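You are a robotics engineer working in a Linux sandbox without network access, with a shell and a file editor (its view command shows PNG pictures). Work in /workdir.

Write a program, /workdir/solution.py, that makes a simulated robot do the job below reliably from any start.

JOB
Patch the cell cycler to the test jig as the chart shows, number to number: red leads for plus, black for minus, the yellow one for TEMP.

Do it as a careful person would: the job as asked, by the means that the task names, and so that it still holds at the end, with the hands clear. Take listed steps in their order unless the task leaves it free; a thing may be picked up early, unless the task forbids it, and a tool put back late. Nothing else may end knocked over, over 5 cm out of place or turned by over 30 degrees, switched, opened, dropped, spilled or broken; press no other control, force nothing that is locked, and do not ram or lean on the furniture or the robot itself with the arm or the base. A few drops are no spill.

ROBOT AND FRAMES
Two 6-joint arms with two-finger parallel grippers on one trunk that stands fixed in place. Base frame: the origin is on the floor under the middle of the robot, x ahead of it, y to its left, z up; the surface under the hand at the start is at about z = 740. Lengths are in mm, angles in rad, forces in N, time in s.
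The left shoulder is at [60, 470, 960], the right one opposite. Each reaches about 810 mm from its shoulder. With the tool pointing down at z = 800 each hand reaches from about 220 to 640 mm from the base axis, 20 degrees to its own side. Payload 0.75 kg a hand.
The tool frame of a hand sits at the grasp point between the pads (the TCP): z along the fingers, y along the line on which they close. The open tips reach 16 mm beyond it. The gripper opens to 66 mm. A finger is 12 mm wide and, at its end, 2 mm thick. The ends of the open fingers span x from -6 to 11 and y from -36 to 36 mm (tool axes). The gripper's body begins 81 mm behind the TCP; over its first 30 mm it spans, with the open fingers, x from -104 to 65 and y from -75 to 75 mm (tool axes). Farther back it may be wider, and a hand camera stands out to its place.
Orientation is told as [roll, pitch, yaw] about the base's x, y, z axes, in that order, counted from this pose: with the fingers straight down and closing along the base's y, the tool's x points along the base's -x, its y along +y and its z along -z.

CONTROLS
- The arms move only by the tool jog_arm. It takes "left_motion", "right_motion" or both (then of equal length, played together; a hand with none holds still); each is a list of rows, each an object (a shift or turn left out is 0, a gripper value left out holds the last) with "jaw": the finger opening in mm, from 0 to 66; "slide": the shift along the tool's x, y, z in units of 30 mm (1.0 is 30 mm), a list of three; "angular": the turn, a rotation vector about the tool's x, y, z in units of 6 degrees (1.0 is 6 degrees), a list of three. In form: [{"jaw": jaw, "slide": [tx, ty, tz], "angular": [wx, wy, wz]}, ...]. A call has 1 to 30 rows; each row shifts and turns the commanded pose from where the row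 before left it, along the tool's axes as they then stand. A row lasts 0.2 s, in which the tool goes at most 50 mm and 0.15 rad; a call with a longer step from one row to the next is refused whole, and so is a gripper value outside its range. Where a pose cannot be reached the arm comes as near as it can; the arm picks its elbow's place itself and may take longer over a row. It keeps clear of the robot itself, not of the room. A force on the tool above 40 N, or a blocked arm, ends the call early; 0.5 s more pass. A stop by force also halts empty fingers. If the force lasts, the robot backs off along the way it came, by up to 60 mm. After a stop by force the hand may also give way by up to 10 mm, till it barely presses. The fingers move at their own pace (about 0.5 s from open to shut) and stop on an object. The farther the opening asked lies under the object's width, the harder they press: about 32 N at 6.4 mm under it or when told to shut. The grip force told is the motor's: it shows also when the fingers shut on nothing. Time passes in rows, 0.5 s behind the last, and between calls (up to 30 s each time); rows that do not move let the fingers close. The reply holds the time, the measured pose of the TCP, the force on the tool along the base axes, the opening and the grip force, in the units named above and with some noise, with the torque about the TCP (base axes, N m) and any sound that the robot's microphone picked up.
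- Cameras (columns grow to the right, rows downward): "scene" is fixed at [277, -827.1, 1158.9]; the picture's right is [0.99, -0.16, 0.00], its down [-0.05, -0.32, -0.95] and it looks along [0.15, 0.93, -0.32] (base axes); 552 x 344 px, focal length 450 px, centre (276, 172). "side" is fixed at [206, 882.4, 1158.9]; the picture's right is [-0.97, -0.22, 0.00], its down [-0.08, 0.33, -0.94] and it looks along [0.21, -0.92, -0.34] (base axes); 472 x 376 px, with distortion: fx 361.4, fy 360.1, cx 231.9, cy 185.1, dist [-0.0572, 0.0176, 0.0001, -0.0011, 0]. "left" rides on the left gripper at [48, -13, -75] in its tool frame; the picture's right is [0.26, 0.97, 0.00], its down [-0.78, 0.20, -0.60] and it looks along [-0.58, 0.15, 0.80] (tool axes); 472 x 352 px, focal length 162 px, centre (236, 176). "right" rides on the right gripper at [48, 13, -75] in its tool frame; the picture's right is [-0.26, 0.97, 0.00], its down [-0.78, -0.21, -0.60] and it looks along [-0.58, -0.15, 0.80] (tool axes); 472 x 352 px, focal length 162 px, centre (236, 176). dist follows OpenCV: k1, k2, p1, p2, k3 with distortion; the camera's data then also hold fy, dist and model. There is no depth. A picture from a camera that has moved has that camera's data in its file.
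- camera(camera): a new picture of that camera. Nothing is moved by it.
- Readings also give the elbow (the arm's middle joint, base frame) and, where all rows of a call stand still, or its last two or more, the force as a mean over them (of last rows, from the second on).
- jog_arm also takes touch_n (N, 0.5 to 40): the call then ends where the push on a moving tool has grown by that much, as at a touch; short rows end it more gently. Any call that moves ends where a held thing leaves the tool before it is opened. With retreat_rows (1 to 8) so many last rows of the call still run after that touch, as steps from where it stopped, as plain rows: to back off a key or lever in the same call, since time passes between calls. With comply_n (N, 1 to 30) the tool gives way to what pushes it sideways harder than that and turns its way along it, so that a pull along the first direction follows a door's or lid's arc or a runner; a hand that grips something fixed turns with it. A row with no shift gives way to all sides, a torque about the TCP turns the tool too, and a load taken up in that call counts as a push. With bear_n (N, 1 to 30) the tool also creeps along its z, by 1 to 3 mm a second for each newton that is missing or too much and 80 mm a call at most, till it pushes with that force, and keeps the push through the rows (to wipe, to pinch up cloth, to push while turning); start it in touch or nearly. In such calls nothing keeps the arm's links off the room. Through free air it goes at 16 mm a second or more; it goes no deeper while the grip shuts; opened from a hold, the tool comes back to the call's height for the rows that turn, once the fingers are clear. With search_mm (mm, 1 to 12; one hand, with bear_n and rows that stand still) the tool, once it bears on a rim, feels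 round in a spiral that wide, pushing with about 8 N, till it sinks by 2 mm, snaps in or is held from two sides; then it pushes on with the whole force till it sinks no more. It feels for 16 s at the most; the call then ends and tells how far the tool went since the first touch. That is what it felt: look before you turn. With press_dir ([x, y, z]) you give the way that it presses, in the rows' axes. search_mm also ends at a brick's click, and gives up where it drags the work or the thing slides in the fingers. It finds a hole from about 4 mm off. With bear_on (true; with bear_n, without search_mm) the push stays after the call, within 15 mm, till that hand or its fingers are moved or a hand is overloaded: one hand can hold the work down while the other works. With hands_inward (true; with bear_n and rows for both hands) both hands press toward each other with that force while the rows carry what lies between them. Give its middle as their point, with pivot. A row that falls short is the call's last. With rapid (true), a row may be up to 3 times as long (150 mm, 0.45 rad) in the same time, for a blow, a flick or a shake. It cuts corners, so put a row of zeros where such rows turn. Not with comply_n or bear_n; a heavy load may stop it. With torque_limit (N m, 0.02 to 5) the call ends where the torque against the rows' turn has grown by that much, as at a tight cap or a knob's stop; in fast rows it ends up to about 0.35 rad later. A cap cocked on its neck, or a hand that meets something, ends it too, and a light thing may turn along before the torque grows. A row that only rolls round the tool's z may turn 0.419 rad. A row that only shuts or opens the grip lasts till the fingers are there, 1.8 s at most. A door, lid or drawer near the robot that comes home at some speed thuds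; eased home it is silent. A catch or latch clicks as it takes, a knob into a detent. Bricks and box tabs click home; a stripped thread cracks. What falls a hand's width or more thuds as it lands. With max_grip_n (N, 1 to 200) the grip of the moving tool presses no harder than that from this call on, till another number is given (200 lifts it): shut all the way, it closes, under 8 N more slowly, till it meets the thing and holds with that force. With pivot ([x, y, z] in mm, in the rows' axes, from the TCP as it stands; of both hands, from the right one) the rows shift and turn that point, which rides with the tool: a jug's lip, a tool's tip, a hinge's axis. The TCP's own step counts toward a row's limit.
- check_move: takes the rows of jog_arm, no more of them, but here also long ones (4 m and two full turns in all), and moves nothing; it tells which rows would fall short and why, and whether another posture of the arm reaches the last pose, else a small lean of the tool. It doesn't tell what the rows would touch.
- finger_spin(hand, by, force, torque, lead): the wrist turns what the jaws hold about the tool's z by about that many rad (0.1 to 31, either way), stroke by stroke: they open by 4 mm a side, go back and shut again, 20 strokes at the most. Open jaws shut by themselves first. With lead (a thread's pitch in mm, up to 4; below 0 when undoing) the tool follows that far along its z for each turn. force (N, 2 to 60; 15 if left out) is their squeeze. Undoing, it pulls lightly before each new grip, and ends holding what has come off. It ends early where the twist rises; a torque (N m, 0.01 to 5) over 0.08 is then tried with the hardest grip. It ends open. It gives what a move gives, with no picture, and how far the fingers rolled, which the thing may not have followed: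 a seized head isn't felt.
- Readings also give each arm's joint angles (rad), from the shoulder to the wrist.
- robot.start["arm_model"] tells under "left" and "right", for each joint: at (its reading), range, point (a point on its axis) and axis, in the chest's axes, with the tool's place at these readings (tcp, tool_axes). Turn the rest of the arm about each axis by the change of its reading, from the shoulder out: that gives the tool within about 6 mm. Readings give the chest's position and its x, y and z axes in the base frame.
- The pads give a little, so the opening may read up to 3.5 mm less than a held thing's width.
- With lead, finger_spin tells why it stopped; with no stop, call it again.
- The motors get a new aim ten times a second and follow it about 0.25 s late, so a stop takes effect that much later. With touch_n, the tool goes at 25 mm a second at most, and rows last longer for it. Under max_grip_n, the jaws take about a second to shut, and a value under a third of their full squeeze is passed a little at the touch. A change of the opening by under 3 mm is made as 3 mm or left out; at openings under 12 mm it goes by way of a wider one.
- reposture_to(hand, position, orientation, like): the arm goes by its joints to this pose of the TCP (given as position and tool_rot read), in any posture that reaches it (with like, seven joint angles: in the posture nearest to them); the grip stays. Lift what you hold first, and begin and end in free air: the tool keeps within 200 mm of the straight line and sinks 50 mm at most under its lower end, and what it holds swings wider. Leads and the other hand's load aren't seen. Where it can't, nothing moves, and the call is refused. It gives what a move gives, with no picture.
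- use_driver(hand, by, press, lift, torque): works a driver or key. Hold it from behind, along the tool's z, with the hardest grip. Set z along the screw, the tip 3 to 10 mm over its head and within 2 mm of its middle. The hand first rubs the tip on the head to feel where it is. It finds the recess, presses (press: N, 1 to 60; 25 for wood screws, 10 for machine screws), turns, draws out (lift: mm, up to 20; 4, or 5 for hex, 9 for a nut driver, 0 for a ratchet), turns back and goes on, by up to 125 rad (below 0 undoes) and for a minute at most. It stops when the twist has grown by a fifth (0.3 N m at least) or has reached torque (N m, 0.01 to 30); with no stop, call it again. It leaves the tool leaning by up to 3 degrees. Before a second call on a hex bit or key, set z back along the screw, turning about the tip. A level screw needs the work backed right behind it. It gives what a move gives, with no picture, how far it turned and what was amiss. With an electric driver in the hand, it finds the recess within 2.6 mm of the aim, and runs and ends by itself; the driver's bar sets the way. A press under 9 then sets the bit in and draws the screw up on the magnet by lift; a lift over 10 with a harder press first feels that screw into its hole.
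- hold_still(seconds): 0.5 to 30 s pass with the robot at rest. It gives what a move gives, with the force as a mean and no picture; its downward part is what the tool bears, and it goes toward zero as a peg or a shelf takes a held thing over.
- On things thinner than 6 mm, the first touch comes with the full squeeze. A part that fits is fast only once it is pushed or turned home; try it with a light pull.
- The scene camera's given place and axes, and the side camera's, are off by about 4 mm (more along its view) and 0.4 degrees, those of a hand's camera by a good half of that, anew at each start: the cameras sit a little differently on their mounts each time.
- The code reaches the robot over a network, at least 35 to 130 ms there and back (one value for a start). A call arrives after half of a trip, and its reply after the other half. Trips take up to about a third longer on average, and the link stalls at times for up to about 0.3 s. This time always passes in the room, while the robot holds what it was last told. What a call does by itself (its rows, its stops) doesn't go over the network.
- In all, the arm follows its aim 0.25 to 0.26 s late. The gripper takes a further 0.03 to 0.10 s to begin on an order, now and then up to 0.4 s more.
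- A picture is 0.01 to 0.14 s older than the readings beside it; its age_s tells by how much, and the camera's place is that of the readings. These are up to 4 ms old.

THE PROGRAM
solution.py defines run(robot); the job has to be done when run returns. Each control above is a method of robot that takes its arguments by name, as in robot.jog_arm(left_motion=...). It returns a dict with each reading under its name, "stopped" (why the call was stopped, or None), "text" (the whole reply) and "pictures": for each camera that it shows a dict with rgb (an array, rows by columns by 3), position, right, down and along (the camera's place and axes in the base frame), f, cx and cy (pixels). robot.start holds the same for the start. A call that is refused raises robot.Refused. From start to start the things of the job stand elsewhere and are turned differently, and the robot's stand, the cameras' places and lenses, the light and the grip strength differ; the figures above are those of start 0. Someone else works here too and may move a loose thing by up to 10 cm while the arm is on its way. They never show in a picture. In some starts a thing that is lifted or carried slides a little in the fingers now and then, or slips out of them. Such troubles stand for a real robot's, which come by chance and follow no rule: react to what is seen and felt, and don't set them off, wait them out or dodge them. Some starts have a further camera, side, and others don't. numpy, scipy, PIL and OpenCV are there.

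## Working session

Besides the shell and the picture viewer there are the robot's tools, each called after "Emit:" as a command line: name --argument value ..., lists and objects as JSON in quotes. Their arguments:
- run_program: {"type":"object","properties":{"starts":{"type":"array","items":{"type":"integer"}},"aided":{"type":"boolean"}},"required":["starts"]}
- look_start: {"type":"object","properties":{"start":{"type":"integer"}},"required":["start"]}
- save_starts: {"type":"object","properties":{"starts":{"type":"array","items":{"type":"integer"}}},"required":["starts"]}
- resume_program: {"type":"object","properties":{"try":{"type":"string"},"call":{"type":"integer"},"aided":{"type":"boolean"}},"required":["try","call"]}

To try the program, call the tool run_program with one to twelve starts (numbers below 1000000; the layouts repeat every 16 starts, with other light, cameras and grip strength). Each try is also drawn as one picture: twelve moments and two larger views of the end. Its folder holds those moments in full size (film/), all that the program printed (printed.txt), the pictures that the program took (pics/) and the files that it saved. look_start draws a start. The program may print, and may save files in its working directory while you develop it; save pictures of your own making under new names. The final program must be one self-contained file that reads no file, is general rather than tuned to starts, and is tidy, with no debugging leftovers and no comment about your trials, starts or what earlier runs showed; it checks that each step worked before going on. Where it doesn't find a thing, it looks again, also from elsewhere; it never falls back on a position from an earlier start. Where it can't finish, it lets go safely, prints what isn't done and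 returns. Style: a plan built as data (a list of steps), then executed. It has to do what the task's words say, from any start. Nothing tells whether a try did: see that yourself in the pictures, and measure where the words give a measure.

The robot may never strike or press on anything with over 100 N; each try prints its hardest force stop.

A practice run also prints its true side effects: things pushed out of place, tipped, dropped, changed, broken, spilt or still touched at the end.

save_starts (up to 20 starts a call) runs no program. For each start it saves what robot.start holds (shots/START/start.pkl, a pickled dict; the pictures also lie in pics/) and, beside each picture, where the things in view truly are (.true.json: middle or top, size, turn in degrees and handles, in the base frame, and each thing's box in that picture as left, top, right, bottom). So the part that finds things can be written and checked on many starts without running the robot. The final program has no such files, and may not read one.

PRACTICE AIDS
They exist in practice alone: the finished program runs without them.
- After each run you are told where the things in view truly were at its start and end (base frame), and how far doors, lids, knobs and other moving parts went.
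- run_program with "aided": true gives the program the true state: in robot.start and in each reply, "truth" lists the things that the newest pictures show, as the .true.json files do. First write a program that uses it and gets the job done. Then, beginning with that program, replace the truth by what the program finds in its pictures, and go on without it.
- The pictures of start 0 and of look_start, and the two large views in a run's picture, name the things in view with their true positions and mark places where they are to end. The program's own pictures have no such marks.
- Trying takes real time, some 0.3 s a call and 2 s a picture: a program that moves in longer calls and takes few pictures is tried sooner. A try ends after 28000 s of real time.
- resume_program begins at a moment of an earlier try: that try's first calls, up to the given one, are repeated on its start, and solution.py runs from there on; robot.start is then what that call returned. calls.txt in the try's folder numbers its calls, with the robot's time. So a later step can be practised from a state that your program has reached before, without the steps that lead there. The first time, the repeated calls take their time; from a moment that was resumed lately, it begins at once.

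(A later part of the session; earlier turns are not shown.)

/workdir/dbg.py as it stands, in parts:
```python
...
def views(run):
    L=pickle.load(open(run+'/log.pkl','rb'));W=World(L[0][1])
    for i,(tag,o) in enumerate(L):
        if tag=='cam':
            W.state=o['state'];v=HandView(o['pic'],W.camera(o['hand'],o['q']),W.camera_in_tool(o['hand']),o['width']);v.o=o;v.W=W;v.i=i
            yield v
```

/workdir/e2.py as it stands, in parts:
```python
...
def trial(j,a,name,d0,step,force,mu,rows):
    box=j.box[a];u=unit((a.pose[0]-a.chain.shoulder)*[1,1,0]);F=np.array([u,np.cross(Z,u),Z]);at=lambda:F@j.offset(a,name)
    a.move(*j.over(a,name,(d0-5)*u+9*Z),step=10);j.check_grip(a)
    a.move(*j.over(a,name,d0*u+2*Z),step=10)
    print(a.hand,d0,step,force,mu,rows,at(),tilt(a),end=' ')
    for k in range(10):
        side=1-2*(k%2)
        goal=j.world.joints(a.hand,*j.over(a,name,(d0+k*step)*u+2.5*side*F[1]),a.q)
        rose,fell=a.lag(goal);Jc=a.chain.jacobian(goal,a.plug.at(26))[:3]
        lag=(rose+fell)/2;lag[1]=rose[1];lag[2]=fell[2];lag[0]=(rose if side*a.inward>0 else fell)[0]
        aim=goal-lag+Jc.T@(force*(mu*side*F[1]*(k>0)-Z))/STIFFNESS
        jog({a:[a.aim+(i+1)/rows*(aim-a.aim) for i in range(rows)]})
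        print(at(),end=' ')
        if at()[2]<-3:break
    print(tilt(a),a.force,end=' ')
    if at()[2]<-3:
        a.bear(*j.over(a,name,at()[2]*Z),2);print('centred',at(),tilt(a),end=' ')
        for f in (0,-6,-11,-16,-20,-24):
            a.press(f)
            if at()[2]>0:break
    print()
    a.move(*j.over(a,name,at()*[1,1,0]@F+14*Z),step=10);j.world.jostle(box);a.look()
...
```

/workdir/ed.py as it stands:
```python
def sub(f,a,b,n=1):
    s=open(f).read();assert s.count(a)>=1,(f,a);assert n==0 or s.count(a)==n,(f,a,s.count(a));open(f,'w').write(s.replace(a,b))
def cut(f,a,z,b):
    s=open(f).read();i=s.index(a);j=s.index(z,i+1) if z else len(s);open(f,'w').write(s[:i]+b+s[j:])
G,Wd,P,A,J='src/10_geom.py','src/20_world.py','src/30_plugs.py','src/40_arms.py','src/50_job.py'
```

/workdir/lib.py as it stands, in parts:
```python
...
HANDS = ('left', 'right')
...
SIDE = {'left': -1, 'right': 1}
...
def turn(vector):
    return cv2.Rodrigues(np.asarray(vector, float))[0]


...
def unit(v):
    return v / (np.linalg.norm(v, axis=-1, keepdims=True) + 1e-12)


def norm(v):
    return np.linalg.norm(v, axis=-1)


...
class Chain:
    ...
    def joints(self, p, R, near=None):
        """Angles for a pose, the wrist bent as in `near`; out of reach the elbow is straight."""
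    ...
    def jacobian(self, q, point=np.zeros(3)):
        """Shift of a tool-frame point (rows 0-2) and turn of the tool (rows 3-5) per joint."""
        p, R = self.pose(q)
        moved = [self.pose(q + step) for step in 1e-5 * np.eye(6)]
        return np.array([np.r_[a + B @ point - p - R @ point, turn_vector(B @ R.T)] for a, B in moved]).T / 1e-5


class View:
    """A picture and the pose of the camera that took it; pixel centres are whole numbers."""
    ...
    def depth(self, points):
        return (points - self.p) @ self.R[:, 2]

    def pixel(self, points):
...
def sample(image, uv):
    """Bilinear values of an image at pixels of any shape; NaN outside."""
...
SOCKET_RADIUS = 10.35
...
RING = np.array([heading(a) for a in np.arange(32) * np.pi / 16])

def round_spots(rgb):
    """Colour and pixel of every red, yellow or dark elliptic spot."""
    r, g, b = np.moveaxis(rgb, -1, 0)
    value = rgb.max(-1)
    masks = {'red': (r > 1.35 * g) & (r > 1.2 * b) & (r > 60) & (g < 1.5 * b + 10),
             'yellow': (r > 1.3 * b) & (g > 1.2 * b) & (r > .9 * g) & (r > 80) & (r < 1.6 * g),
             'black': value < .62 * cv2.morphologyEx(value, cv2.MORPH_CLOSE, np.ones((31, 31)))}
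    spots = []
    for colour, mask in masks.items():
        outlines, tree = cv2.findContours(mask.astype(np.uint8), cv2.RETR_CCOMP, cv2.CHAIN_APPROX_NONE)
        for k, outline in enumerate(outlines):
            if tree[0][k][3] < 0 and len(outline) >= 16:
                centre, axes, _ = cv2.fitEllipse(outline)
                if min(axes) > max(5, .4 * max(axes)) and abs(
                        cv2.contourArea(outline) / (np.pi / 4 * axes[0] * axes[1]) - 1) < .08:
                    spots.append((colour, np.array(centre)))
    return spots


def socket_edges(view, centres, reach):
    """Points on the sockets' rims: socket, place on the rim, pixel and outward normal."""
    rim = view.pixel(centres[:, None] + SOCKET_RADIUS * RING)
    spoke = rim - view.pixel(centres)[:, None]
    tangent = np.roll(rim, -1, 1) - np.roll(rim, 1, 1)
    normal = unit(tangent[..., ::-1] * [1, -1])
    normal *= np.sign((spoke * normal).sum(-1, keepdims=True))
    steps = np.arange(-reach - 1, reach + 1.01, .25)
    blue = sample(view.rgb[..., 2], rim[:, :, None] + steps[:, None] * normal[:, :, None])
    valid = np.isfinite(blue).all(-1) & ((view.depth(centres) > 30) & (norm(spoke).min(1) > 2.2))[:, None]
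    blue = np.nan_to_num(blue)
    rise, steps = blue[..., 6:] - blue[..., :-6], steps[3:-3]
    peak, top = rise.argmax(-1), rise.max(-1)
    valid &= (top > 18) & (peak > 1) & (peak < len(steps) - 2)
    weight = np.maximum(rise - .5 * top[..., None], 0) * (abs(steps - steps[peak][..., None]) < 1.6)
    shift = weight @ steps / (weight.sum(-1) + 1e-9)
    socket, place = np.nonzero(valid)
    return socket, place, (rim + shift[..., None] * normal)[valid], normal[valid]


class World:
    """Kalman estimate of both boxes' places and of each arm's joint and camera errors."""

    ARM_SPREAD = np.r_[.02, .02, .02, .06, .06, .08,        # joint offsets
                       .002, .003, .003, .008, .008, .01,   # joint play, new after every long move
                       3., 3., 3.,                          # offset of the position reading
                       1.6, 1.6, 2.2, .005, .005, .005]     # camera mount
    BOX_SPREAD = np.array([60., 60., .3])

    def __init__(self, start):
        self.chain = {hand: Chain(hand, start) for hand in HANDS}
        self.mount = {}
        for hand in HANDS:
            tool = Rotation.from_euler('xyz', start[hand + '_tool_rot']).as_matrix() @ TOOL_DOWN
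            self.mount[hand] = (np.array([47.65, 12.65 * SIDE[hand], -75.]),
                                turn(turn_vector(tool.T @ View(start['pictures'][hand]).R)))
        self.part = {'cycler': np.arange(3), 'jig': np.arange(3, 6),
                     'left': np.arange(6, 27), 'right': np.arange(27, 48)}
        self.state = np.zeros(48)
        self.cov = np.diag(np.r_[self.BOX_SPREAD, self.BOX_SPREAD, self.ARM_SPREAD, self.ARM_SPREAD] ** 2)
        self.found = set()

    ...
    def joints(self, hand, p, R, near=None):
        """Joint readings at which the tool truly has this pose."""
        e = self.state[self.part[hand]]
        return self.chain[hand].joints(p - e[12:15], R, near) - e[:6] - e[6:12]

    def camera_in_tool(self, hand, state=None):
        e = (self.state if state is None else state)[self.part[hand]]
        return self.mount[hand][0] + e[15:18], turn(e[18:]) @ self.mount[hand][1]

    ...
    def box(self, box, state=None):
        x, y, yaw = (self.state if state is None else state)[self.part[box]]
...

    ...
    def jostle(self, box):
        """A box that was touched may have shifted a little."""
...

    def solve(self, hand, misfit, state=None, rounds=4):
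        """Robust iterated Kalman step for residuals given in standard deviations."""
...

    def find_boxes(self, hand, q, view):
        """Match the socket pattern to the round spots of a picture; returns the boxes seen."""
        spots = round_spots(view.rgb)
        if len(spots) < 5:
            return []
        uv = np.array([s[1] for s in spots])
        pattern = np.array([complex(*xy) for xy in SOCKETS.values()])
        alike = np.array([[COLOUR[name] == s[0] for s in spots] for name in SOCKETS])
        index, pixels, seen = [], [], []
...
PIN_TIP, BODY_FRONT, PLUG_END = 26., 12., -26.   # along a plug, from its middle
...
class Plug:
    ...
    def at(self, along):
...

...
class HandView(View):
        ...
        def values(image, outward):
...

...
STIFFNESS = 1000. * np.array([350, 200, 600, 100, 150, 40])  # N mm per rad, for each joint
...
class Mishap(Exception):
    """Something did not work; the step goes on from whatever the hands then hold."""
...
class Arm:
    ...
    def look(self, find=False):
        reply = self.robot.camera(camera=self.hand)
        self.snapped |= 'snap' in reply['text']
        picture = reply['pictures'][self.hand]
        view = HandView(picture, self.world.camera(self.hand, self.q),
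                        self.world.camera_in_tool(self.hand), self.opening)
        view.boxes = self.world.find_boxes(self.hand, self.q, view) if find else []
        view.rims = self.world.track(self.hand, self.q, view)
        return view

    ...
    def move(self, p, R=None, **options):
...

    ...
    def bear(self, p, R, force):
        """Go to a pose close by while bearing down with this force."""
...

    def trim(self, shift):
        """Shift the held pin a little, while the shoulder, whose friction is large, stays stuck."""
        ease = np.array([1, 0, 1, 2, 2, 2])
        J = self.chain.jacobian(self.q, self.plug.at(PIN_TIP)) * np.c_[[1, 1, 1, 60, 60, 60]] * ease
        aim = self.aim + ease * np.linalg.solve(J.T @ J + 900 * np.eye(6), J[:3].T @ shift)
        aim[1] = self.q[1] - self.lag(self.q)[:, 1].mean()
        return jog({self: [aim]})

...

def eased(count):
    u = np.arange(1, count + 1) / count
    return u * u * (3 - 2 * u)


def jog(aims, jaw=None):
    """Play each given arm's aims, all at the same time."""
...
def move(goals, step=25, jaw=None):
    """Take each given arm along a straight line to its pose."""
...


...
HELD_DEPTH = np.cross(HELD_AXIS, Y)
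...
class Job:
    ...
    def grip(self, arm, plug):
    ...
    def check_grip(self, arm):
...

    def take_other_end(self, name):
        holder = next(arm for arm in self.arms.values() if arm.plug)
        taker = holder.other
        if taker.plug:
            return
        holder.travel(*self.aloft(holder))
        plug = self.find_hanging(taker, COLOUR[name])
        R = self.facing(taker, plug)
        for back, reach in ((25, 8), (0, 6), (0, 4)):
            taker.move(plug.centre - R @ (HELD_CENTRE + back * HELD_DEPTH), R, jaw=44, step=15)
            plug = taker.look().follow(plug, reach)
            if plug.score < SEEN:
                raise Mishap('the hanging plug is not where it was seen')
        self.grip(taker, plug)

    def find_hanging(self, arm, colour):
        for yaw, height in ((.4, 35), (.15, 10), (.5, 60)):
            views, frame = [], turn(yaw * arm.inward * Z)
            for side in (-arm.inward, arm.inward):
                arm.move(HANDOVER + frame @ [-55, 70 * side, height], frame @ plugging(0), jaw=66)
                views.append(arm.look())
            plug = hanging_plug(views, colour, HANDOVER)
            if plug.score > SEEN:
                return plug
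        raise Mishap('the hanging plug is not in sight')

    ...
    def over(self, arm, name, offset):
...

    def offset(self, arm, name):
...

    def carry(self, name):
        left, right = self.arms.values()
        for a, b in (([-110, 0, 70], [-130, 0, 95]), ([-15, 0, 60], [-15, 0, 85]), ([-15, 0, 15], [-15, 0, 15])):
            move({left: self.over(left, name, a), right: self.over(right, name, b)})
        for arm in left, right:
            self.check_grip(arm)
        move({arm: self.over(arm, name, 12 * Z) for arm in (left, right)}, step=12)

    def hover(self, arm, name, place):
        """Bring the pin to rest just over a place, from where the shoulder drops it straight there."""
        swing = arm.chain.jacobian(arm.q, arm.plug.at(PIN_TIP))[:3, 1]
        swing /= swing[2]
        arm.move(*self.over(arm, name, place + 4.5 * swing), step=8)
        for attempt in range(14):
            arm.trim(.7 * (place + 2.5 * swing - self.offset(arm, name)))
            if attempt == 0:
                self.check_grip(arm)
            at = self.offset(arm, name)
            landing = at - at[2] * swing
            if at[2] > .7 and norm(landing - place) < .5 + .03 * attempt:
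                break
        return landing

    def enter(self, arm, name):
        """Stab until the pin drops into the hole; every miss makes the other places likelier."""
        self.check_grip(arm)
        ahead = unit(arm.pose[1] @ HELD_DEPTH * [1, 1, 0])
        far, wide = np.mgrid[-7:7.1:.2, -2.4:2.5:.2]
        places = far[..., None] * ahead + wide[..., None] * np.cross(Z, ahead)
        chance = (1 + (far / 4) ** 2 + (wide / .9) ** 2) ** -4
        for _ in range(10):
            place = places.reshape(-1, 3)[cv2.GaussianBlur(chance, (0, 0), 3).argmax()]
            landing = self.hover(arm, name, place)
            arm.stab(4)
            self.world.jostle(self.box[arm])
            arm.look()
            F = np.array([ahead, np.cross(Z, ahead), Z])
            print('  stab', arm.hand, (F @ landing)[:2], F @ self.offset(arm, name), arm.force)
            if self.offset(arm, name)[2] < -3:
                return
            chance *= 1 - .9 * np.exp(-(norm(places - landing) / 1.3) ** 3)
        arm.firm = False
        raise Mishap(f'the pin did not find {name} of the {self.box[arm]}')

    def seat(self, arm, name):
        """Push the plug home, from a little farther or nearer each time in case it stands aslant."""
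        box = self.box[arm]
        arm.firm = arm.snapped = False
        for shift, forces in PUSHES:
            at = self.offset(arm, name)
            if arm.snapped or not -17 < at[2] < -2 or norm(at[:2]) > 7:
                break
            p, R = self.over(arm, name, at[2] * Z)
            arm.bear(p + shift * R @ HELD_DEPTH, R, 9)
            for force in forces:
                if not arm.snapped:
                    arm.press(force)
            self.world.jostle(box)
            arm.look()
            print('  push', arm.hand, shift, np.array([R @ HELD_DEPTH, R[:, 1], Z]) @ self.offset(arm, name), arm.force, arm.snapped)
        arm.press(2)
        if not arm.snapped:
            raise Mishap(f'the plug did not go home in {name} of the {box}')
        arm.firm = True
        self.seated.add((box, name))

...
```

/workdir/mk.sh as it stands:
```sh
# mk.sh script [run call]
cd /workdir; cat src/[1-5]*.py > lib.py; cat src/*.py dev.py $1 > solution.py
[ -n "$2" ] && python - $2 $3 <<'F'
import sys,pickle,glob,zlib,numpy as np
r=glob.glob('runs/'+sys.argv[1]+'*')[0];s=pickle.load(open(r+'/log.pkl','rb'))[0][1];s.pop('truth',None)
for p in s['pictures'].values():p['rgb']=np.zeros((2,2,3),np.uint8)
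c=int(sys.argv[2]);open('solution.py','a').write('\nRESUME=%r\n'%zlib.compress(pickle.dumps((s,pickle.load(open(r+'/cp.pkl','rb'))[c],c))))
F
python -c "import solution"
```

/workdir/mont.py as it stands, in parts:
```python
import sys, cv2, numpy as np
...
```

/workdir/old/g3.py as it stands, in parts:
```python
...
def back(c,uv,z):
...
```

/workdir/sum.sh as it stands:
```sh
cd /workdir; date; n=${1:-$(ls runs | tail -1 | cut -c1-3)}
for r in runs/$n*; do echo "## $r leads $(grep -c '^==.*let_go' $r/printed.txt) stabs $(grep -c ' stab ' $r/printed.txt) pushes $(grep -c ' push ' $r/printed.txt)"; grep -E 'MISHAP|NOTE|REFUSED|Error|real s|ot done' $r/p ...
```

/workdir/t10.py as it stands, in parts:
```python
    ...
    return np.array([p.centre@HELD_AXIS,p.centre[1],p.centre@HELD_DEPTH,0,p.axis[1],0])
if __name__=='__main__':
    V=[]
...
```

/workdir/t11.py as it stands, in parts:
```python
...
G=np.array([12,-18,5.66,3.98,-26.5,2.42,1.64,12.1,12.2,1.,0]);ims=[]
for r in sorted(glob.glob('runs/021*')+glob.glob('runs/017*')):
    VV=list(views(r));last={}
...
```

View /workdir/v/m.png

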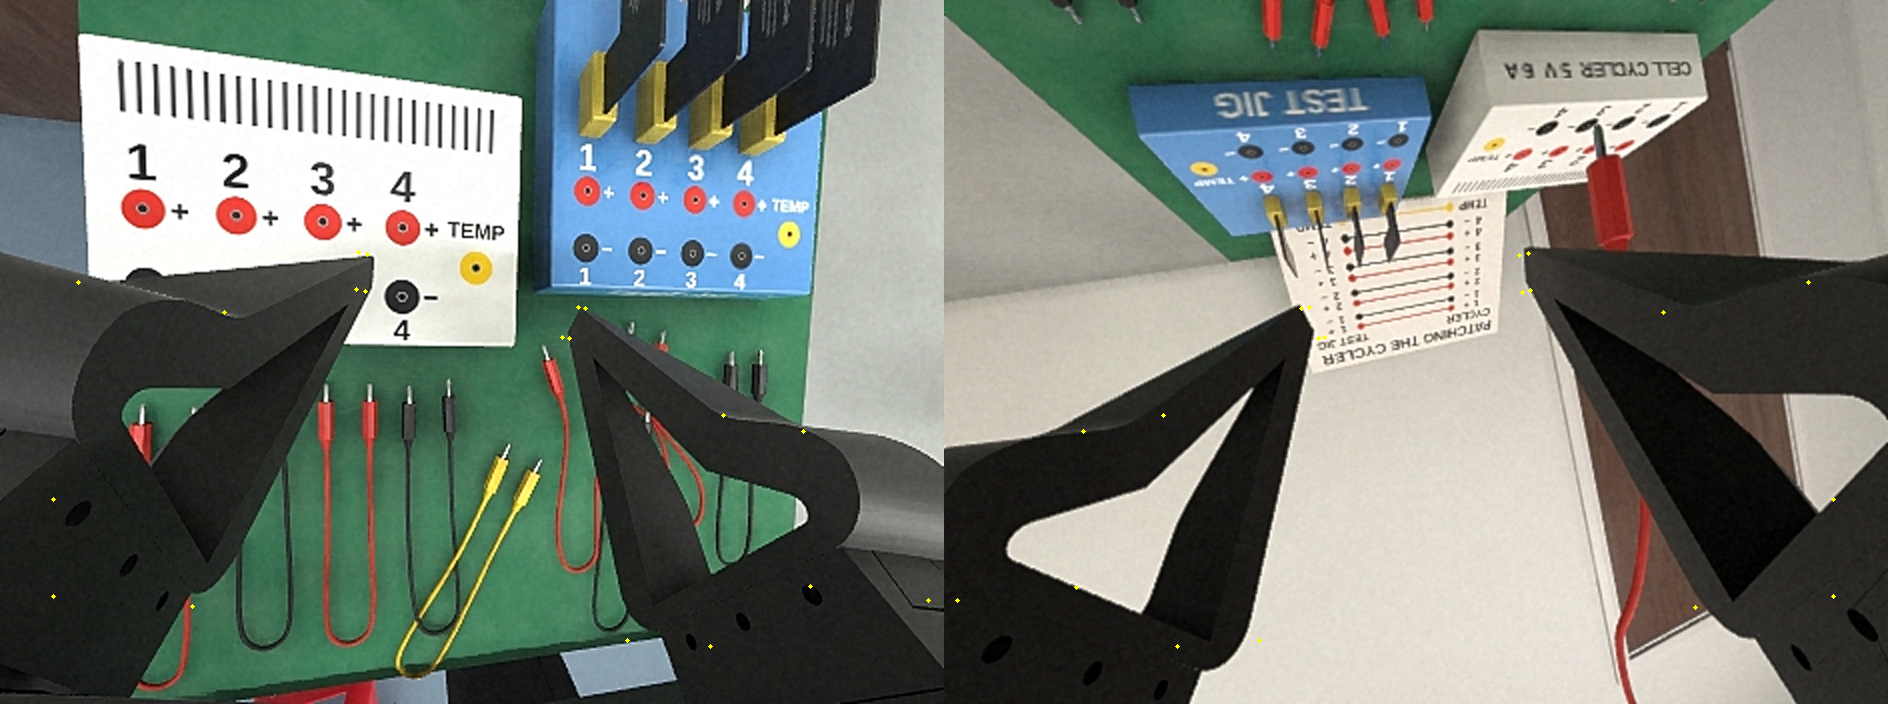

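```bash
cd /workdir && cat > t12.py <<'E'
from dbg import *
from scipy.optimize import least_squares
# per finger (0 near camera, 1 far): polyline base-back, tip-back, tip-front, front
M0=np.array([[(-21,0,-45),(-3,0,16),(8,0,16),(17,14,-25)],[(-21,0,-45),(-3,0,16),(8,0,16),(17,0,-25)]],float)
U=[np.linspace(.03,.95,20),np.linspace(.2,.8,6),np.linspace(.08,.95,14)]
def pts(M,hand,w,du=0):
    out=[]
    for k,s in((0,SIDE[hand]),(1,-SIDE[hand])):
        V=(M[k]+w/2*Y)*[1,s,1]
        out+=[a+(u[:,None]+du)*(b-a) for a,b,u in zip(V,V[1:],U)]
    return np.concatenate(out)
def px(v,M,e,du=0):
    v.p,v.R=v.m[0]+e[:3],turn(e[3:])@v.m[1];return v.pixel(pts(M,v.hand,v.w,du))
def normals(v,M,e):
    uv=px(v,M,e);N=unit(px(v,M,e,.01)-uv)[:,::-1]*[1,-1];N[40:]*=-1
    if (N[23]@(uv[23]-uv[0]))<0:N*=-1
    return uv,N
def coarse(v,M):
    uv,N=normals(v,M,np.zeros(6));S=np.mgrid[-6:6.1:1,-6:6.1:1,-7:7.1:1].reshape(3,-1).T;P=v.pixel(pts(M,v.hand,v.w)-S[:,None])
    sc=np.nan_to_num(np.clip(sample(v.g,P+2*N)-sample(v.g,P-2*N),-.5,.5)).mean(1);return np.r_[S[sc.argmax()],0,0,0]
def edges(v,M,e,reach):
    uv,N=normals(v,M,e);st=np.arange(-reach-1,reach+1.01,.25);pr=np.nan_to_num(sample(v.l,uv[:,None]+st[:,None]*N[:,None]))
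    g=pr[:,6:]-pr[:,:-6];st=st[3:-3];k=g.argmax(1);top=g.max(1);w=np.maximum(g-.5*top[:,None],0)*(abs(st-st[k][:,None])<1.6)
    return uv+(w@st/(w.sum(1)+1e-9))[:,None]*N,N,(top>18)&(k>1)&(k<len(st)-2)
def prep(pic,W,hand,w):
    v=View(pic);v.hand,v.w,v.m=hand,float(w),W.mount[hand];v.l=v.rgb.mean(-1);v.g=np.log(v.l+10);return v
if __name__=='__main__':
    D={};EK={}
    for f in glob.glob('shots/*/start.pkl'):
        s=pickle.load(open(f,'rb'));W=World(s)
        for h in HANDS:D[int(f.split('/')[1]),h]=[prep(s['pictures'][h],W,h,66)]
    for r in sorted(glob.glob('runs/021*')+glob.glob('runs/024_start7')):
        L=pickle.load(open(r+'/log.pkl','rb'));W=World(L[0][1]);seen=set();n=int(r.split('start')[1])
        for t,o in L:
            if t=='cam' and o['where'] in('find_hanging','take_other_end','survey','pick') and (o['hand'],o['where']) not in seen:
                seen.add((o['hand'],o['where']));D[n,o['hand']].append(prep(o['pic'],W,o['hand'],o['width']))
            if t=='cam' and o['where']=='check_grip':EK.setdefault((n,o['hand']),o['state'][W.part[o['hand']]][15:])
    M=M0.copy();E={k:coarse(V[0],M) for k,V in D.items()};sg=np.r_[2,2,2.5,.005,.005,.005]
    for reach,wd in((7,3),(6,2),(4,1.5),(3,1),(3,.6),(2,.5),(2,.4)):
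        if reach==4:E={k:coarse(V[0],M) for k,V in D.items()}
        H=np.eye(24)/25;g=(M-M0).ravel()/25;back={};tot=[]
        for k,V in D.items():
            ob=[edges(v,M,E[k],reach) for v in V];ok=np.concatenate([o[2] for o in ob])
            f=lambda z:np.concatenate([((px(v,M+z[6:].reshape(2,4,3),E[k]+z[:6])-o[0])*o[1]).sum(1) for v,o in zip(V,ob)])
            r=f(np.zeros(30));J=np.array([(f(d)-r)/1e-5 for d in 1e-5*np.eye(30)]).T;s=np.zeros(6)
            for w_ in(4*wd,2*wd,wd):
                w=ok/(1+((r+J[:,:6]@s)/w_)**2)**2/.5**2;A=J.T*w@J;b=J.T*w@r;A[:6,:6]+=np.diag(sg**-2.);b[:6]+=E[k]/sg**2;s=-np.linalg.solve(A[:6,:6],b[:6])
            Ai=np.linalg.inv(A[:6,:6]);H+=A[6:,6:]-A[6:,:6]@Ai@A[:6,6:];g+=b[6:]-A[6:,:6]@Ai@b[:6];back[k]=Ai,A[:6,6:],b[:6],((abs(r)<.6)&ok).mean();tot+=list(abs(r[ok]))
        d=-np.linalg.solve(H,g);M+=d.reshape(2,4,3)
        for k,(Ai,B,b,_) in back.items():E[k]=E[k]-Ai@(b+B@d)
        print(reach,np.median(tot))
    print(M.round(2).tolist());pickle.dump((M,E),open('v/mount.pkl','wb'))
    for k in sorted(D):
        if k in EK or back[k][3]<.5:print(k,E[k]*[1,1,1,1e3,1e3,1e3],round(back[k][3],2),'ekf',EK.get(k,np.zeros(6))[:3],'depth err %.1f'%((EK.get(k,np.zeros(6))-E[k])[:3]@HELD_DEPTH))
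    print(np.std(list(E.values()),0),np.sqrt(np.diag(back[15,'left'][0])))
E
python t12.py
```

```text
7 1.5461001009735524
6 0.4799988358503375
4 0.7038078233156916
3 0.1350106277757821
3 0.11602043098218967
2 0.10887876015541738
2 0.1056558681547099
[[[-22.1, 5.65, -44.14], [-0.85, -0.16, 15.76], [8.72, 0.35, 17.33], [16.65, 18.4, -23.08]], [[-22.91, 6.23, -43.65], [-1.05, 0.01, 15.61], [8.81, 0.41, 16.31], [15.96, 15.32, -18.74]]]
(0, 'left') [ 1.75 -1.1   0.61  2.25  0.8   0.94] 0.74 ekf [ 0.85 -1.19  0.76] depth err 0.6
(0, 'right') [-0.65 -2.27  0.01  4.   -1.92  2.17] 0.9 ekf [-0.63 -1.56 -0.02] depth err -0.0
(1, 'left') [ 2.86 -1.18 -3.8  -3.27  2.33 -0.12] 0.69 ekf [ 1.36 -0.9  -1.78] depth err 2.5
(1, 'right') [-1.69  0.66 -0.18 -0.59  1.94  2.47] 0.88 ekf [-1.43  0.3   0.66] depth err 0.6
(2, 'left') [ 0.79 -0.86 -2.36  1.38  2.65 -0.25] 0.52 ekf [ 0.07 -0.78 -0.8 ] depth err 1.7
(2, 'right') [-2.15  0.21 -0.64  3.2   3.91 -2.55] 0.84 ekf [-2.11 -0.09  0.6 ] depth err 1.0
(3, 'left') [-1.76  1.45 -0.29  2.22 -0.16 -1.3 ] 0.69 ekf [-1.69  1.49  0.31] depth err 0.5
(3, 'right') [ 1.87 -0.75  0.27  1.54 -3.51 -2.2 ] 0.87 ekf [ 0.98 -0.64 -0.03] depth err 0.2
(4, 'left') [ 1.   -1.78 -2.6   3.73 -0.24  1.94] 0.57 ekf [ 0.5  -1.81 -1.35] depth err 1.3
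(4, 'right') [-2.1   0.47  3.69  1.93 -3.41  0.41] 0.86 ekf [-1.65  0.51  2.06] depth err -1.6
(5, 'left') [-0.31  0.24  2.8  -4.77 -2.52 -1.31] 0.7 ekf [-0.28 -0.51  1.4 ] depth err -1.2
(5, 'right') [-2.17 -1.2   0.12  2.12 -1.71  2.55] 0.85 ekf [-1.83 -0.89  0.9 ] depth err 0.5
(6, 'left') [-0.56  1.    2.18  4.95 -0.51 -0.22] 0.67 ekf [-0.96  0.83  1.25] depth err -0.6
(6, 'right') [ 1.31  1.88  1.02  1.63 -1.56  4.15] 0.86 ekf [0.7  1.82 0.65] depth err 0.0
(7, 'left') [ 2.02 -1.13 -2.22  1.3  -1.89  5.95] 0.7 ekf [ 1.48 -1.26 -0.95] depth err 1.4
(7, 'right') [-3.08  0.3   4.16  3.03  3.77  2.55] 0.89 ekf [-2.61  0.46  2.41] depth err -1.7
[1.67 1.35 2.15 0.   0.   0.  ] [0.18 0.29 0.26 0.   0.   0.  ]
```

```bash
cd /workdir && cp -r src old/src_027 && python - <<'E'
from ed import *
cut(Wd,"def socket_edges","class World",'''def rising_edges(image, uv, normal, reach):
    """Near each pixel, where the image brightens most along a normal, and whether it clearly does."""
    steps = np.arange(-reach - 1, reach + 1.01, .25)
    values = sample(image, uv[..., None, :] + steps[:, None] * normal[..., None, :])
    rise, steps = np.nan_to_num(values[..., 6:] - values[..., :-6]), steps[3:-3]
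    peak, top = rise.argmax(-1), rise.max(-1)
    weight = np.maximum(rise - .5 * top[..., None], 0) * (abs(steps - steps[peak][..., None]) < 1.6)
    shift = weight @ steps / (weight.sum(-1) + 1e-9)
    return (uv + shift[..., None] * normal,
            np.isfinite(values).all(-1) & (top > 18) & (peak > 1) & (peak < len(steps) - 2))


def socket_edges(view, centres, reach):
    """Points on the sockets' rims: socket, place on the rim, pixel and outward normal."""
    rim = view.pixel(centres[:, None] + SOCKET_RADIUS * RING)
    spoke = rim - view.pixel(centres)[:, None]
    tangent = np.roll(rim, -1, 1) - np.roll(rim, 1, 1)
    normal = unit(tangent[..., ::-1] * [1, -1])
    normal *= np.sign((spoke * normal).sum(-1, keepdims=True))
    uv, valid = rising_edges(view.rgb[..., 2], rim, normal, reach)
    valid &= ((view.depth(centres) > 30) & (norm(spoke).min(1) > 2.2))[:, None]
    return *np.nonzero(valid), uv[valid], normal[valid]


def finger_outline(hand, opening, onward=0.):
    """Tool-frame points along the straight edges of both fingers."""
    spacing = np.linspace(.03, .95, 20), np.linspace(.2, .8, 6), np.linspace(.08, .95, 14)
    corners = (FINGER_EDGES + opening / 2 * Y) * [[[1, SIDE[hand], 1]], [[1, -SIDE[hand], 1]]]
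    return np.concatenate([a + np.c_[u + onward] * (b - a)
                           for line in corners for a, b, u in zip(line, line[1:], spacing)])


''')
sub(Wd,"\n\n\ndef round_spots",'''

# Outline of the finger nearer to the hand's camera, and of the other: tool x, outward from the pad, tool z.
FINGER_EDGES = np.array([[(-22.1, 5.65, -44.14), (-.85, -.16, 15.76), (8.72, .35, 17.33), (16.65, 18.4, -23.08)],
                         [(-22.91, 6.23, -43.65), (-1.05, 0, 15.61), (8.81, .41, 16.31), (15.96, 15.32, -18.74)]])


def round_spots''')
sub(Wd,"    def find_boxes",'''    def fit_mount(self, hand, view, opening):
        """Find how the camera sits on the hand from the outline of the open fingers."""
        points, grey = finger_outline(hand, opening), view.rgb.mean(-1)
        view.p, view.R = self.camera_in_tool(hand)
        uv = view.pixel(points).reshape(2, -1, 2)
        normal = unit(view.pixel(finger_outline(hand, opening, .01)) - view.pixel(points))[:, ::-1] * [1, -1]
        normal *= np.sign((normal * (uv - uv.mean(1, keepdims=True)).reshape(-1, 2)).sum(1, keepdims=True))
        shifted = view.pixel(points - np.mgrid[-6:7., -6:7., -7:8.].reshape(3, -1).T[:, None])
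        inner, outer = (sample(np.log(grey + 10), shifted + side * normal) for side in (-2, 2))
        uv, state = shifted[np.nan_to_num(np.clip(outer - inner, -.5, .5)).sum(1).argmax()], self.state

        def outline(s):
            view.p, view.R = self.camera_in_tool(hand, s)
            return view.pixel(points)

        for reach in (4., 2.5):
            found, valid = rising_edges(grey, uv, normal, reach)
            state, cov = self.solve(hand, lambda s: ((outline(s) - found) * normal).sum(1)[valid] / .6, state, 2)
            uv = outline(state)
        if (valid & (abs(((uv - found) * normal).sum(1)) < .6)).mean() > .6:
            self.state, self.cov = state, cov

    def find_boxes''')
sub(A,"        view.boxes = self.world.find_boxes(self.hand, self.q, view) if find else []\n",'''        if find:
            self.world.fit_mount(self.hand, View(picture), self.opening)
            self.world.find_boxes(self.hand, self.q, view)
''')
cut(A,"    def trim","def eased",'''    def wipe(self, p, R, side):
        """Slide the pin lightly past a pose, to one side; the shoulder keeps sinking and so sets the force."""
        across = side * unit(np.cross(Z, p - self.chain.shoulder))
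        goal = self.world.joints(self.hand, p + 4 * across, R, self.q)
        rose, fell = self.lag(goal)
        lag = fell + np.array([side * self.inward > 0, 1, 0, .5, .5, .5]) * (rose - fell)
        aim = goal - lag + (1.6 * across - 2 * Z) @ self.chain.jacobian(goal, self.plug.at(PIN_TIP))[:3] / STIFFNESS
        return jog({self: [(self.aim + aim) / 2, aim]})


''')
cut(J,"    def hover","    def seat",'''    def enter(self, arm, name):
        """Wipe the pin to and fro, a little farther ahead each time, until it drops into the hole."""
        ahead = self.over(arm, name, 0)[1] @ HELD_DEPTH
        self.check_grip(arm)
        arm.move(*self.over(arm, name, 2 * Z - 4.5 * ahead), step=10)
        track = []
        F = np.array([ahead, np.cross(Z, ahead), Z])
        for k in range(12):
            arm.wipe(*self.over(arm, name, (k - 4.5) * ahead), (-1) ** k)
            track.append(self.offset(arm, name))
            level = np.median([at[2] for at in track[1:-1]]) if k > 1 else -1
            if track[-1][2] < level - .9:
                hole = (np.mean(track[-2:], 0) @ ahead - .5) * ahead
                arm.bear(*self.over(arm, name, hole + (track[-1][2] - 2) * Z), 5)
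                self.world.jostle(self.box[arm])
                arm.look()
                print('  wipe', arm.hand, *[F @ t for t in track], '->', F @ self.offset(arm, name), arm.force)
                if self.offset(arm, name)[2] < level - 3:
                    arm.plug.centre -= (hole @ ahead) * HELD_DEPTH
                    return
        print('  wipe', arm.hand, *[F @ t for t in track])
        arm.firm = False
        raise Mishap(f'the pin did not find {name} of the {self.box[arm]}')

''')
sub(J,"""        move({arm: self.over(arm, name, 12 * Z) for arm in (left, right)}, step=12)
""","""        move({arm: self.over(arm, name, [-10, 0, 9]) for arm in (left, right)}, step=12)
""")
sub(J,"((.4, 35), (.15, 10), (.5, 60))","((.45, 45), (.15, 10), (.5, 70))")
sub(J,"        self.grip(taker, plug)\n","        self.grip(taker, plug)\n        taker.plug.centre -= 2 * HELD_DEPTH\n")
sub('sum.sh',"stabs $(grep -c ' stab '","wipes $(grep -c ' wipe '")
E
sh mk.sh r1.py && python - <<'E'
from dbg import *
M,E=pickle.load(open('v/mount.pkl','rb'))
for n in (1,2,4,7):
    L=pickle.load(open('runs/021_start%d/log.pkl'%n,'rb'));W=World(L[0][1]);t0=time.time()
    for t,o in L:
        if t=='cam' and o['where']=='survey':
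            b=W.state.copy();W.fit_mount(o['hand'],View(o['pic']),o['width']);print((W.state[W.part[o['hand']]][15:18]-E[n,o['hand']][:3]).round(1) if (b!=W.state).any() else 'no',end=' ')
    print(round(time.time()-t0,1))
E
```

```text
[ 0.  -0.1  0.1] [-0.  -0.1  0.1] [-0.  -0.2  0.1] [ 0.1 -0.1 -0. ] [ 0.1 -0.1 -0.1] [ 0.1 -0.1 -0.1] 0.2
[ 0.1 -0.   0.2] [ 0.1 -0.1  0.2] [ 0.  -0.1  0.1] [ 0.2 -0.1  0.1] [ 0.1 -0.1  0. ] [ 0.1 -0.1 -0. ] 0.2
[-0.1 -0.2  0.1] [-0.  -0.2  0.2] [-0.1 -0.2  0.1] [ 0.  -0.2 -0.2] [ 0.  -0.2 -0.2] [ 0.  -0.2 -0.2] 0.2
[-0.1 -0.3  0.1] [-0.1 -0.2  0.1] [-0.1 -0.2  0.1] [ 0.1 -0.2 -0.1] [ 0.1 -0.2 -0.1] [ 0.1 -0.1 -0.1] 0.2
```

Emit:
run_program --starts '[0,1,2,4,6,7]' --aided true

```text
start 0: the program ran to its end; ended at 569 s after 416 calls; force stops 1, the hardest at 40 N; side effects: patch red b is still touched; patch red lead is still touched; picture: runs/028_start0/film.png
truly, at the start (base frame, mm): red lead middle [297.0, 329.0, 742.0]; red plug middle [412.0, 335.0, 746.0], turned 85.0 degrees; red plug middle [409.0, 302.0, 746.0], turned 85.0 degrees; black lead middle [304.0, 254.0, 742.0]; black plug middle [418.0, 265.0, 746.0], turned 88.0 degrees; black plug middle [417.0, 232.0, 746.0], turned 88.0 degrees; red lead middle [312.0, 187.0, 742.0]; red plug middle [425.0, 200.0, 746.0], turned 88.0 degrees; red plug middle [425.0, 167.0, 746.0], turned 88.0 degrees; black lead middle [284.0, 102.0, 742.0]; black plug middle [397.0, 129.0, 746.0], turned 97.0 degrees; black plug middle [397.0, 96.0, 746.0], turned 90.0 degrees; yellow lead middle [296.0, 57.0, 743.0]; yellow plug middle [407.0, 63.0, 746.0], turned 82.0 degrees; yellow plug middle [411.0, 29.0, 746.0], turned 84.0 degrees; red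 lead middle [312.0, -16.0, 742.0]
truly, at the end (base frame, mm): red lead middle [317.0, 15.0, 1159.0]; red plug middle [315.0, 21.0, 969.0], turned -54.0 degrees; red plug middle [337.0, 45.0, 1268.0], turned 137.0 degrees; black lead middle [304.0, 253.0, 742.0]; black plug middle [418.0, 265.0, 746.0], turned 91.0 degrees; black plug middle [417.0, 232.0, 746.0], turned 88.0 degrees; red lead middle [606.0, 101.0, 844.0]; red plug middle [581.0, -39.0, 794.0], turned -31.0 degrees; red plug middle [552.0, 231.0, 819.0], turned -84.0 degrees; black lead middle [284.0, 102.0, 742.0]; black plug middle [397.0, 129.0, 746.0], turned 97.0 degrees; black plug middle [397.0, 96.0, 746.0], turned 90.0 degrees; yellow lead middle [296.0, 57.0, 743.0]; yellow plug middle [407.0, 63.0, 746.0], turned 82.0 degrees; yellow plug middle [411.0, 29.0, 746.0], turned 84.0 degrees; red lead middle [604.0, 147.0, 839.0]

start 1: the program ran to its end; ended at 903 s after 622 calls; force stops 0; side effects: patch black a is still touched; patch black b is still touched; picture: runs/028_start1/film.png
truly, at the start (base frame, mm): red lead middle [312.0, 314.0, 742.0]; red plug middle [425.0, 330.0, 746.0], turned 90.0 degrees; red plug middle [425.0, 298.0, 746.0], turned 90.0 degrees; black lead middle [321.0, 259.0, 742.0]; black plug middle [436.0, 264.0, 746.0], turned 84.0 degrees; black plug middle [432.0, 231.0, 746.0], turned 84.0 degrees; red lead middle [273.0, 190.0, 742.0]; red plug middle [387.0, 198.0, 746.0], turned 86.0 degrees; red plug middle [385.0, 165.0, 746.0], turned 86.0 degrees; black lead middle [320.0, 120.0, 742.0]; black plug middle [434.0, 130.0, 746.0], turned 86.0 degrees; black plug middle [432.0, 97.0, 746.0], turned 86.0 degrees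; yellow lead middle [291.0, 42.0, 742.0]; yellow plug middle [404.0, 61.0, 746.0], turned 91.0 degrees; yellow plug middle [405.0, 28.0, 746.0], turned 91.0 degrees; red lead middle [299.0, -20.0, 742.0]
truly, at the end (base frame, mm): red lead middle [593.0, 46.0, 851.0]; red plug middle [562.0, -93.0, 794.0], turned -29.0 degrees; red plug middle [552.0, 185.0, 819.0], turned -107.0 degrees; black lead middle [321.0, 258.0, 742.0]; black plug middle [436.0, 264.0, 746.0], turned 88.0 degrees; black plug middle [432.0, 231.0, 746.0], turned 84.0 degrees; red lead middle [595.0, 94.0, 842.0]; red plug middle [565.0, -47.0, 794.0], turned -27.0 degrees; red plug middle [552.0, 231.0, 819.0], turned -102.0 degrees; black lead middle [552.0, 6.0, 854.0]; black plug middle [522.0, -136.0, 807.0], turned 3.0 degrees; black plug middle [508.0, 140.0, 828.0], turned -113.0 degrees; yellow lead middle [569.0, -47.0, 857.0]; yellow plug middle [535.0, -183.0, 794.0], turned -36.0 degrees; yellow plug middle [530.0, 93.0, 819.0], turned -101.0 degrees; red lead middle [596.0, 142.0, 839.0]

start 2: the program ran to its end; ended at 634 s after 406 calls; force stops 0; side effects: patch red a is still touched; picture: runs/028_start2/film.png
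truly, at the start (base frame, mm): red lead middle [318.0, 293.0, 742.0]; red plug middle [427.0, 329.0, 746.0], turned 100.0 degrees; red plug middle [433.0, 296.0, 746.0], turned 100.0 degrees; black lead middle [321.0, 242.0, 742.0]; black plug middle [434.0, 260.0, 746.0], turned 91.0 degrees; black plug middle [435.0, 227.0, 746.0], turned 91.0 degrees; red lead middle [297.0, 183.0, 742.0]; red plug middle [411.0, 197.0, 746.0], turned 89.0 degrees; red plug middle [410.0, 164.0, 746.0], turned 89.0 degrees; black lead middle [307.0, 109.0, 742.0]; black plug middle [419.0, 131.0, 746.0], turned 93.0 degrees; black plug middle [421.0, 98.0, 746.0], turned 93.0 degrees; yellow lead middle [290.0, 37.0, 742.0]; yellow plug middle [401.0, 65.0, 746.0], turned 96.0 degrees; yellow plug middle [404.0, 32.0, 746.0], turned 96.0 degrees; red lead middle [312.0, -16.0, 742.0]
truly, at the end (base frame, mm): red lead middle [588.0, 47.0, 852.0]; red plug middle [550.0, -90.0, 795.0], turned -46.0 degrees; red plug middle [552.0, 185.0, 819.0], turned -91.0 degrees; black lead middle [321.0, 241.0, 742.0]; black plug middle [434.0, 260.0, 746.0], turned 95.0 degrees; black plug middle [435.0, 227.0, 746.0], turned 91.0 degrees; red lead middle [588.0, 94.0, 846.0]; red plug middle [547.0, -44.0, 794.0], turned -30.0 degrees; red plug middle [552.0, 231.0, 819.0], turned -84.0 degrees; black lead middle [307.0, 109.0, 742.0]; black plug middle [419.0, 131.0, 746.0], turned 93.0 degrees; black plug middle [421.0, 98.0, 746.0], turned 93.0 degrees; yellow lead middle [290.0, 37.0, 742.0]; yellow plug middle [401.0, 65.0, 746.0], turned 96.0 degrees; yellow plug middle [404.0, 32.0, 746.0], turned 96.0 degrees; red lead middle [582.0, 142.0, 834.0]

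start 4: the program ran to its end; ended at 284 s after 208 calls; force stops 1, the hardest at 40 N; side effects: patch red a is still touched; patch red b is still touched; picture: runs/028_start4/film.png
truly, at the start (base frame, mm): red lead middle [324.0, 311.0, 742.0]; red plug middle [437.0, 331.0, 746.0], turned 92.0 degrees; red plug middle [438.0, 298.0, 746.0], turned 92.0 degrees; black lead middle [312.0, 248.0, 742.0]; black plug middle [425.0, 264.0, 746.0], turned 90.0 degrees; black plug middle [425.0, 232.0, 746.0], turned 90.0 degrees; red lead middle [277.0, 181.0, 742.0]; red plug middle [390.0, 202.0, 746.0], turned 92.0 degrees; red plug middle [391.0, 169.0, 746.0], turned 92.0 degrees; black lead middle [277.0, 121.0, 742.0]; black plug middle [390.0, 139.0, 746.0], turned 91.0 degrees; black plug middle [390.0, 106.0, 746.0], turned 91.0 degrees; yellow lead middle [313.0, 58.0, 742.0]; yellow plug middle [426.0, 75.0, 746.0], turned 90.0 degrees; yellow plug middle [426.0, 43.0, 746.0], turned 90.0 degrees; red lead middle [312.0, -16.0, 742.0]
truly, at the end (base frame, mm): red lead middle [324.0, 311.0, 742.0]; red plug middle [437.0, 331.0, 746.0], turned 92.0 degrees; red plug middle [438.0, 298.0, 746.0], turned 92.0 degrees; black lead middle [312.0, 248.0, 742.0]; black plug middle [425.0, 264.0, 746.0], turned 90.0 degrees; black plug middle [425.0, 232.0, 746.0], turned 90.0 degrees; red lead middle [277.0, 181.0, 742.0]; red plug middle [390.0, 202.0, 746.0], turned 92.0 degrees; red plug middle [391.0, 169.0, 746.0], turned 92.0 degrees; black lead middle [277.0, 121.0, 742.0]; black plug middle [390.0, 139.0, 746.0], turned 91.0 degrees; black plug middle [390.0, 106.0, 746.0], turned 91.0 degrees; yellow lead middle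 [313.0, 58.0, 742.0]; yellow plug middle [426.0, 75.0, 746.0], turned 90.0 degrees; yellow plug middle [426.0, 43.0, 746.0], turned 90.0 degrees; red lead middle [587.0, 146.0, 841.0]

start 6: the program ran to its end; ended at 545 s after 349 calls; force stops 0; side effects: patch red a is still touched; patch red b is still touched; picture: runs/028_start6/film.png
truly, at the start (base frame, mm): red lead middle [276.0, 321.0, 742.0]; red plug middle [390.0, 334.0, 746.0], turned 88.0 degrees; red plug middle [389.0, 301.0, 746.0], turned 88.0 degrees; black lead middle [292.0, 260.0, 742.0]; black plug middle [407.0, 263.0, 746.0], turned 83.0 degrees; black plug middle [403.0, 230.0, 746.0], turned 83.0 degrees; red lead middle [310.0, 176.0, 742.0]; red plug middle [423.0, 195.0, 746.0], turned 91.0 degrees; red plug middle [424.0, 162.0, 746.0], turned 91.0 degrees; black lead middle [324.0, 120.0, 742.0]; black plug middle [438.0, 132.0, 746.0], turned 87.0 degrees; black plug middle [436.0, 99.0, 746.0], turned 87.0 degrees; yellow lead middle [325.0, 50.0, 742.0]; yellow plug middle [438.0, 66.0, 746.0], turned 90.0 degrees; yellow plug middle [438.0, 33.0, 746.0], turned 90.0 degrees; red lead middle [297.0, -24.0, 742.0]
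truly, at the end (base frame, mm): red lead middle [608.0, 53.0, 856.0]; red plug middle [581.0, -89.0, 808.0], turned -34.0 degrees; red plug middle [552.0, 185.0, 825.0], turned -89.0 degrees; black lead middle [292.0, 260.0, 742.0]; black plug middle [407.0, 263.0, 746.0], turned 83.0 degrees; black plug middle [403.0, 230.0, 746.0], turned 83.0 degrees; red lead middle [589.0, 100.0, 828.0]; red plug middle [581.0, -38.0, 794.0], turned -31.0 degrees; red plug middle [552.0, 231.0, 819.0], turned 177.0 degrees; black lead middle [324.0, 120.0, 742.0]; black plug middle [438.0, 132.0, 746.0], turned 87.0 degrees; black plug middle [436.0, 99.0, 746.0], turned 87.0 degrees; yellow lead middle [325.0, 50.0, 742.0]; yellow plug middle [438.0, 66.0, 746.0], turned 90.0 degrees; yellow plug middle [438.0, 33.0, 746.0], turned 90.0 degrees; red lead middle [609.0, 148.0, 843.0]

start 7: the program ran to its end; ended at 485 s after 350 calls; force stops 0; side effects: patch red b is still touched; patch red lead is still touched; picture: runs/028_start7/film.png
truly, at the start (base frame, mm): red lead middle [291.0, 320.0, 742.0]; red plug middle [406.0, 328.0, 746.0], turned 85.0 degrees; red plug middle [403.0, 295.0, 746.0], turned 85.0 degrees; black lead middle [312.0, 248.0, 742.0]; black plug middle [425.0, 264.0, 746.0], turned 90.0 degrees; black plug middle [425.0, 232.0, 746.0], turned 90.0 degrees; red lead middle [307.0, 183.0, 742.0]; red plug middle [420.0, 200.0, 746.0], turned 90.0 degrees; red plug middle [420.0, 167.0, 746.0], turned 90.0 degrees; black lead middle [308.0, 114.0, 743.0]; black plug middle [418.0, 136.0, 746.0], turned 89.0 degrees; black plug middle [424.0, 102.0, 746.0], turned 93.0 degrees; yellow lead middle [261.0, 95.0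, 743.0]; yellow plug middle [370.0, 59.0, 746.0], turned 68.0 degrees; yellow plug middle [356.0, 31.0, 746.0], turned 64.0 degrees; red lead middle [350.0, -20.0, 742.0]
truly, at the end (base frame, mm): red lead middle [313.0, 15.0, 1176.0]; red plug middle [304.0, 15.0, 985.0], turned -5.0 degrees; red plug middle [339.0, 47.0, 1259.0], turned 127.0 degrees; black lead middle [312.0, 247.0, 742.0]; black plug middle [425.0, 264.0, 746.0], turned 93.0 degrees; black plug middle [425.0, 232.0, 746.0], turned 90.0 degrees; red lead middle [613.0, 149.0, 842.0]; red plug middle [596.0, 5.0, 794.0], turned -30.0 degrees; red plug middle [552.0, 277.0, 819.0], turned -83.0 degrees; black lead middle [308.0, 114.0, 743.0]; black plug middle [419.0, 136.0, 746.0], turned 89.0 degrees; black plug middle [424.0, 102.0, 746.0], turned 93.0 degrees; yellow lead middle [261.0, 95.0, 743.0]; yellow plug middle [370.0, 59.0, 746.0], turned 68.0 degrees; yellow plug middle [356.0, 31.0, 746.0], turned 64.0 degrees; red lead middle [350.0, -20.0, 742.0]
```

```bash
cd /workdir && sh sum.sh
```

```text
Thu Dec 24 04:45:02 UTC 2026
## runs/028_start0 leads 2 wipes 10 pushes 23
  NOTE 273 jog_arm stopped in row 3 (left hand): the force on the tool passed its limit at 40 N (the readings are from after the stop) []
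MISHAP 3+ 275 276 stopped in row 3 (left hand): the force on the tool passed its limit at 40 N (the readings are from after the stop)
  NOTE 285 jog_arm stopped in row 1 (left hand): the arm was blocked []
  NOTE 292 jog_arm stopped in row 2 (right hand): the arm was blocked []
  NOTE 295 jog_arm None ['heard: pop']
MISHAP 3+ 381 382 the plug did not go home in 3+ of the jig
MISHAP 3+ 408 409 the hanging plug is not where it was seen
real s 1178
## runs/028_start1 leads 5 wipes 24 pushes 17
MISHAP 4- 497 498 the pin did not find 4- of the jig
MISHAP 4- 556 557 the pin did not find 4- of the jig
MISHAP 4- 614 615 the pin did not find 4- of the jig
real s 1624
## runs/028_start2 leads 3 wipes 13 pushes 11
MISHAP 1+ 81 82 the pin did not find 1+ of the jig
MISHAP 4+ 376 377 the pin did not find 4+ of the cycler
MISHAP 4+ 398 399 the fingers missed the plug
real s 1089
## runs/028_start4 leads 0 wipes 8 pushes 1
  NOTE 85 jog_arm stopped in row 2 (right hand): the force on the tool passed its limit at 40 N (the readings are from after the stop) ['heard: snap']
MISHAP 1+ 87 88 stopped in row 2 (right hand): the force on the tool passed its limit at 40 N (the readings are from after the stop)
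  NOTE 95 jog_arm stopped in row 2 (right hand): the arm was blocked []
  NOTE 98 jog_arm stopped in row 2 (right hand): the arm was blocked ['heard: pop']
MISHAP 1+ 151 152 the pin did not find 1+ of the jig
MISHAP 1+ 200 201 the pin did not find 1+ of the jig
real s 513
## runs/028_start6 leads 2 wipes 10 pushes 5
MISHAP 2+ 149 150 the pin did not find 2+ of the cycler
MISHAP 3+ 288 289 the pin did not find 3+ of the jig
MISHAP 3+ 341 342 the pin did not find 3+ of the jig
real s 1006
## runs/028_start7 leads 1 wipes 8 pushes 20
MISHAP 2+ 204 205 the plug did not go home in 2+ of the cycler
  NOTE 213 jog_arm stopped in row 2 (right hand): the arm was blocked []
  NOTE 216 jog_arm stopped in row 2 (right hand): the arm was blocked []
  NOTE 219 jog_arm stopped in row 2 (right hand): the arm was blocked ['heard: pop']
MISHAP 2+ 316 317 the plug did not go home in 2+ of the jig
MISHAP 2+ 342 343 the hanging plug is not in sight
real s 936
```

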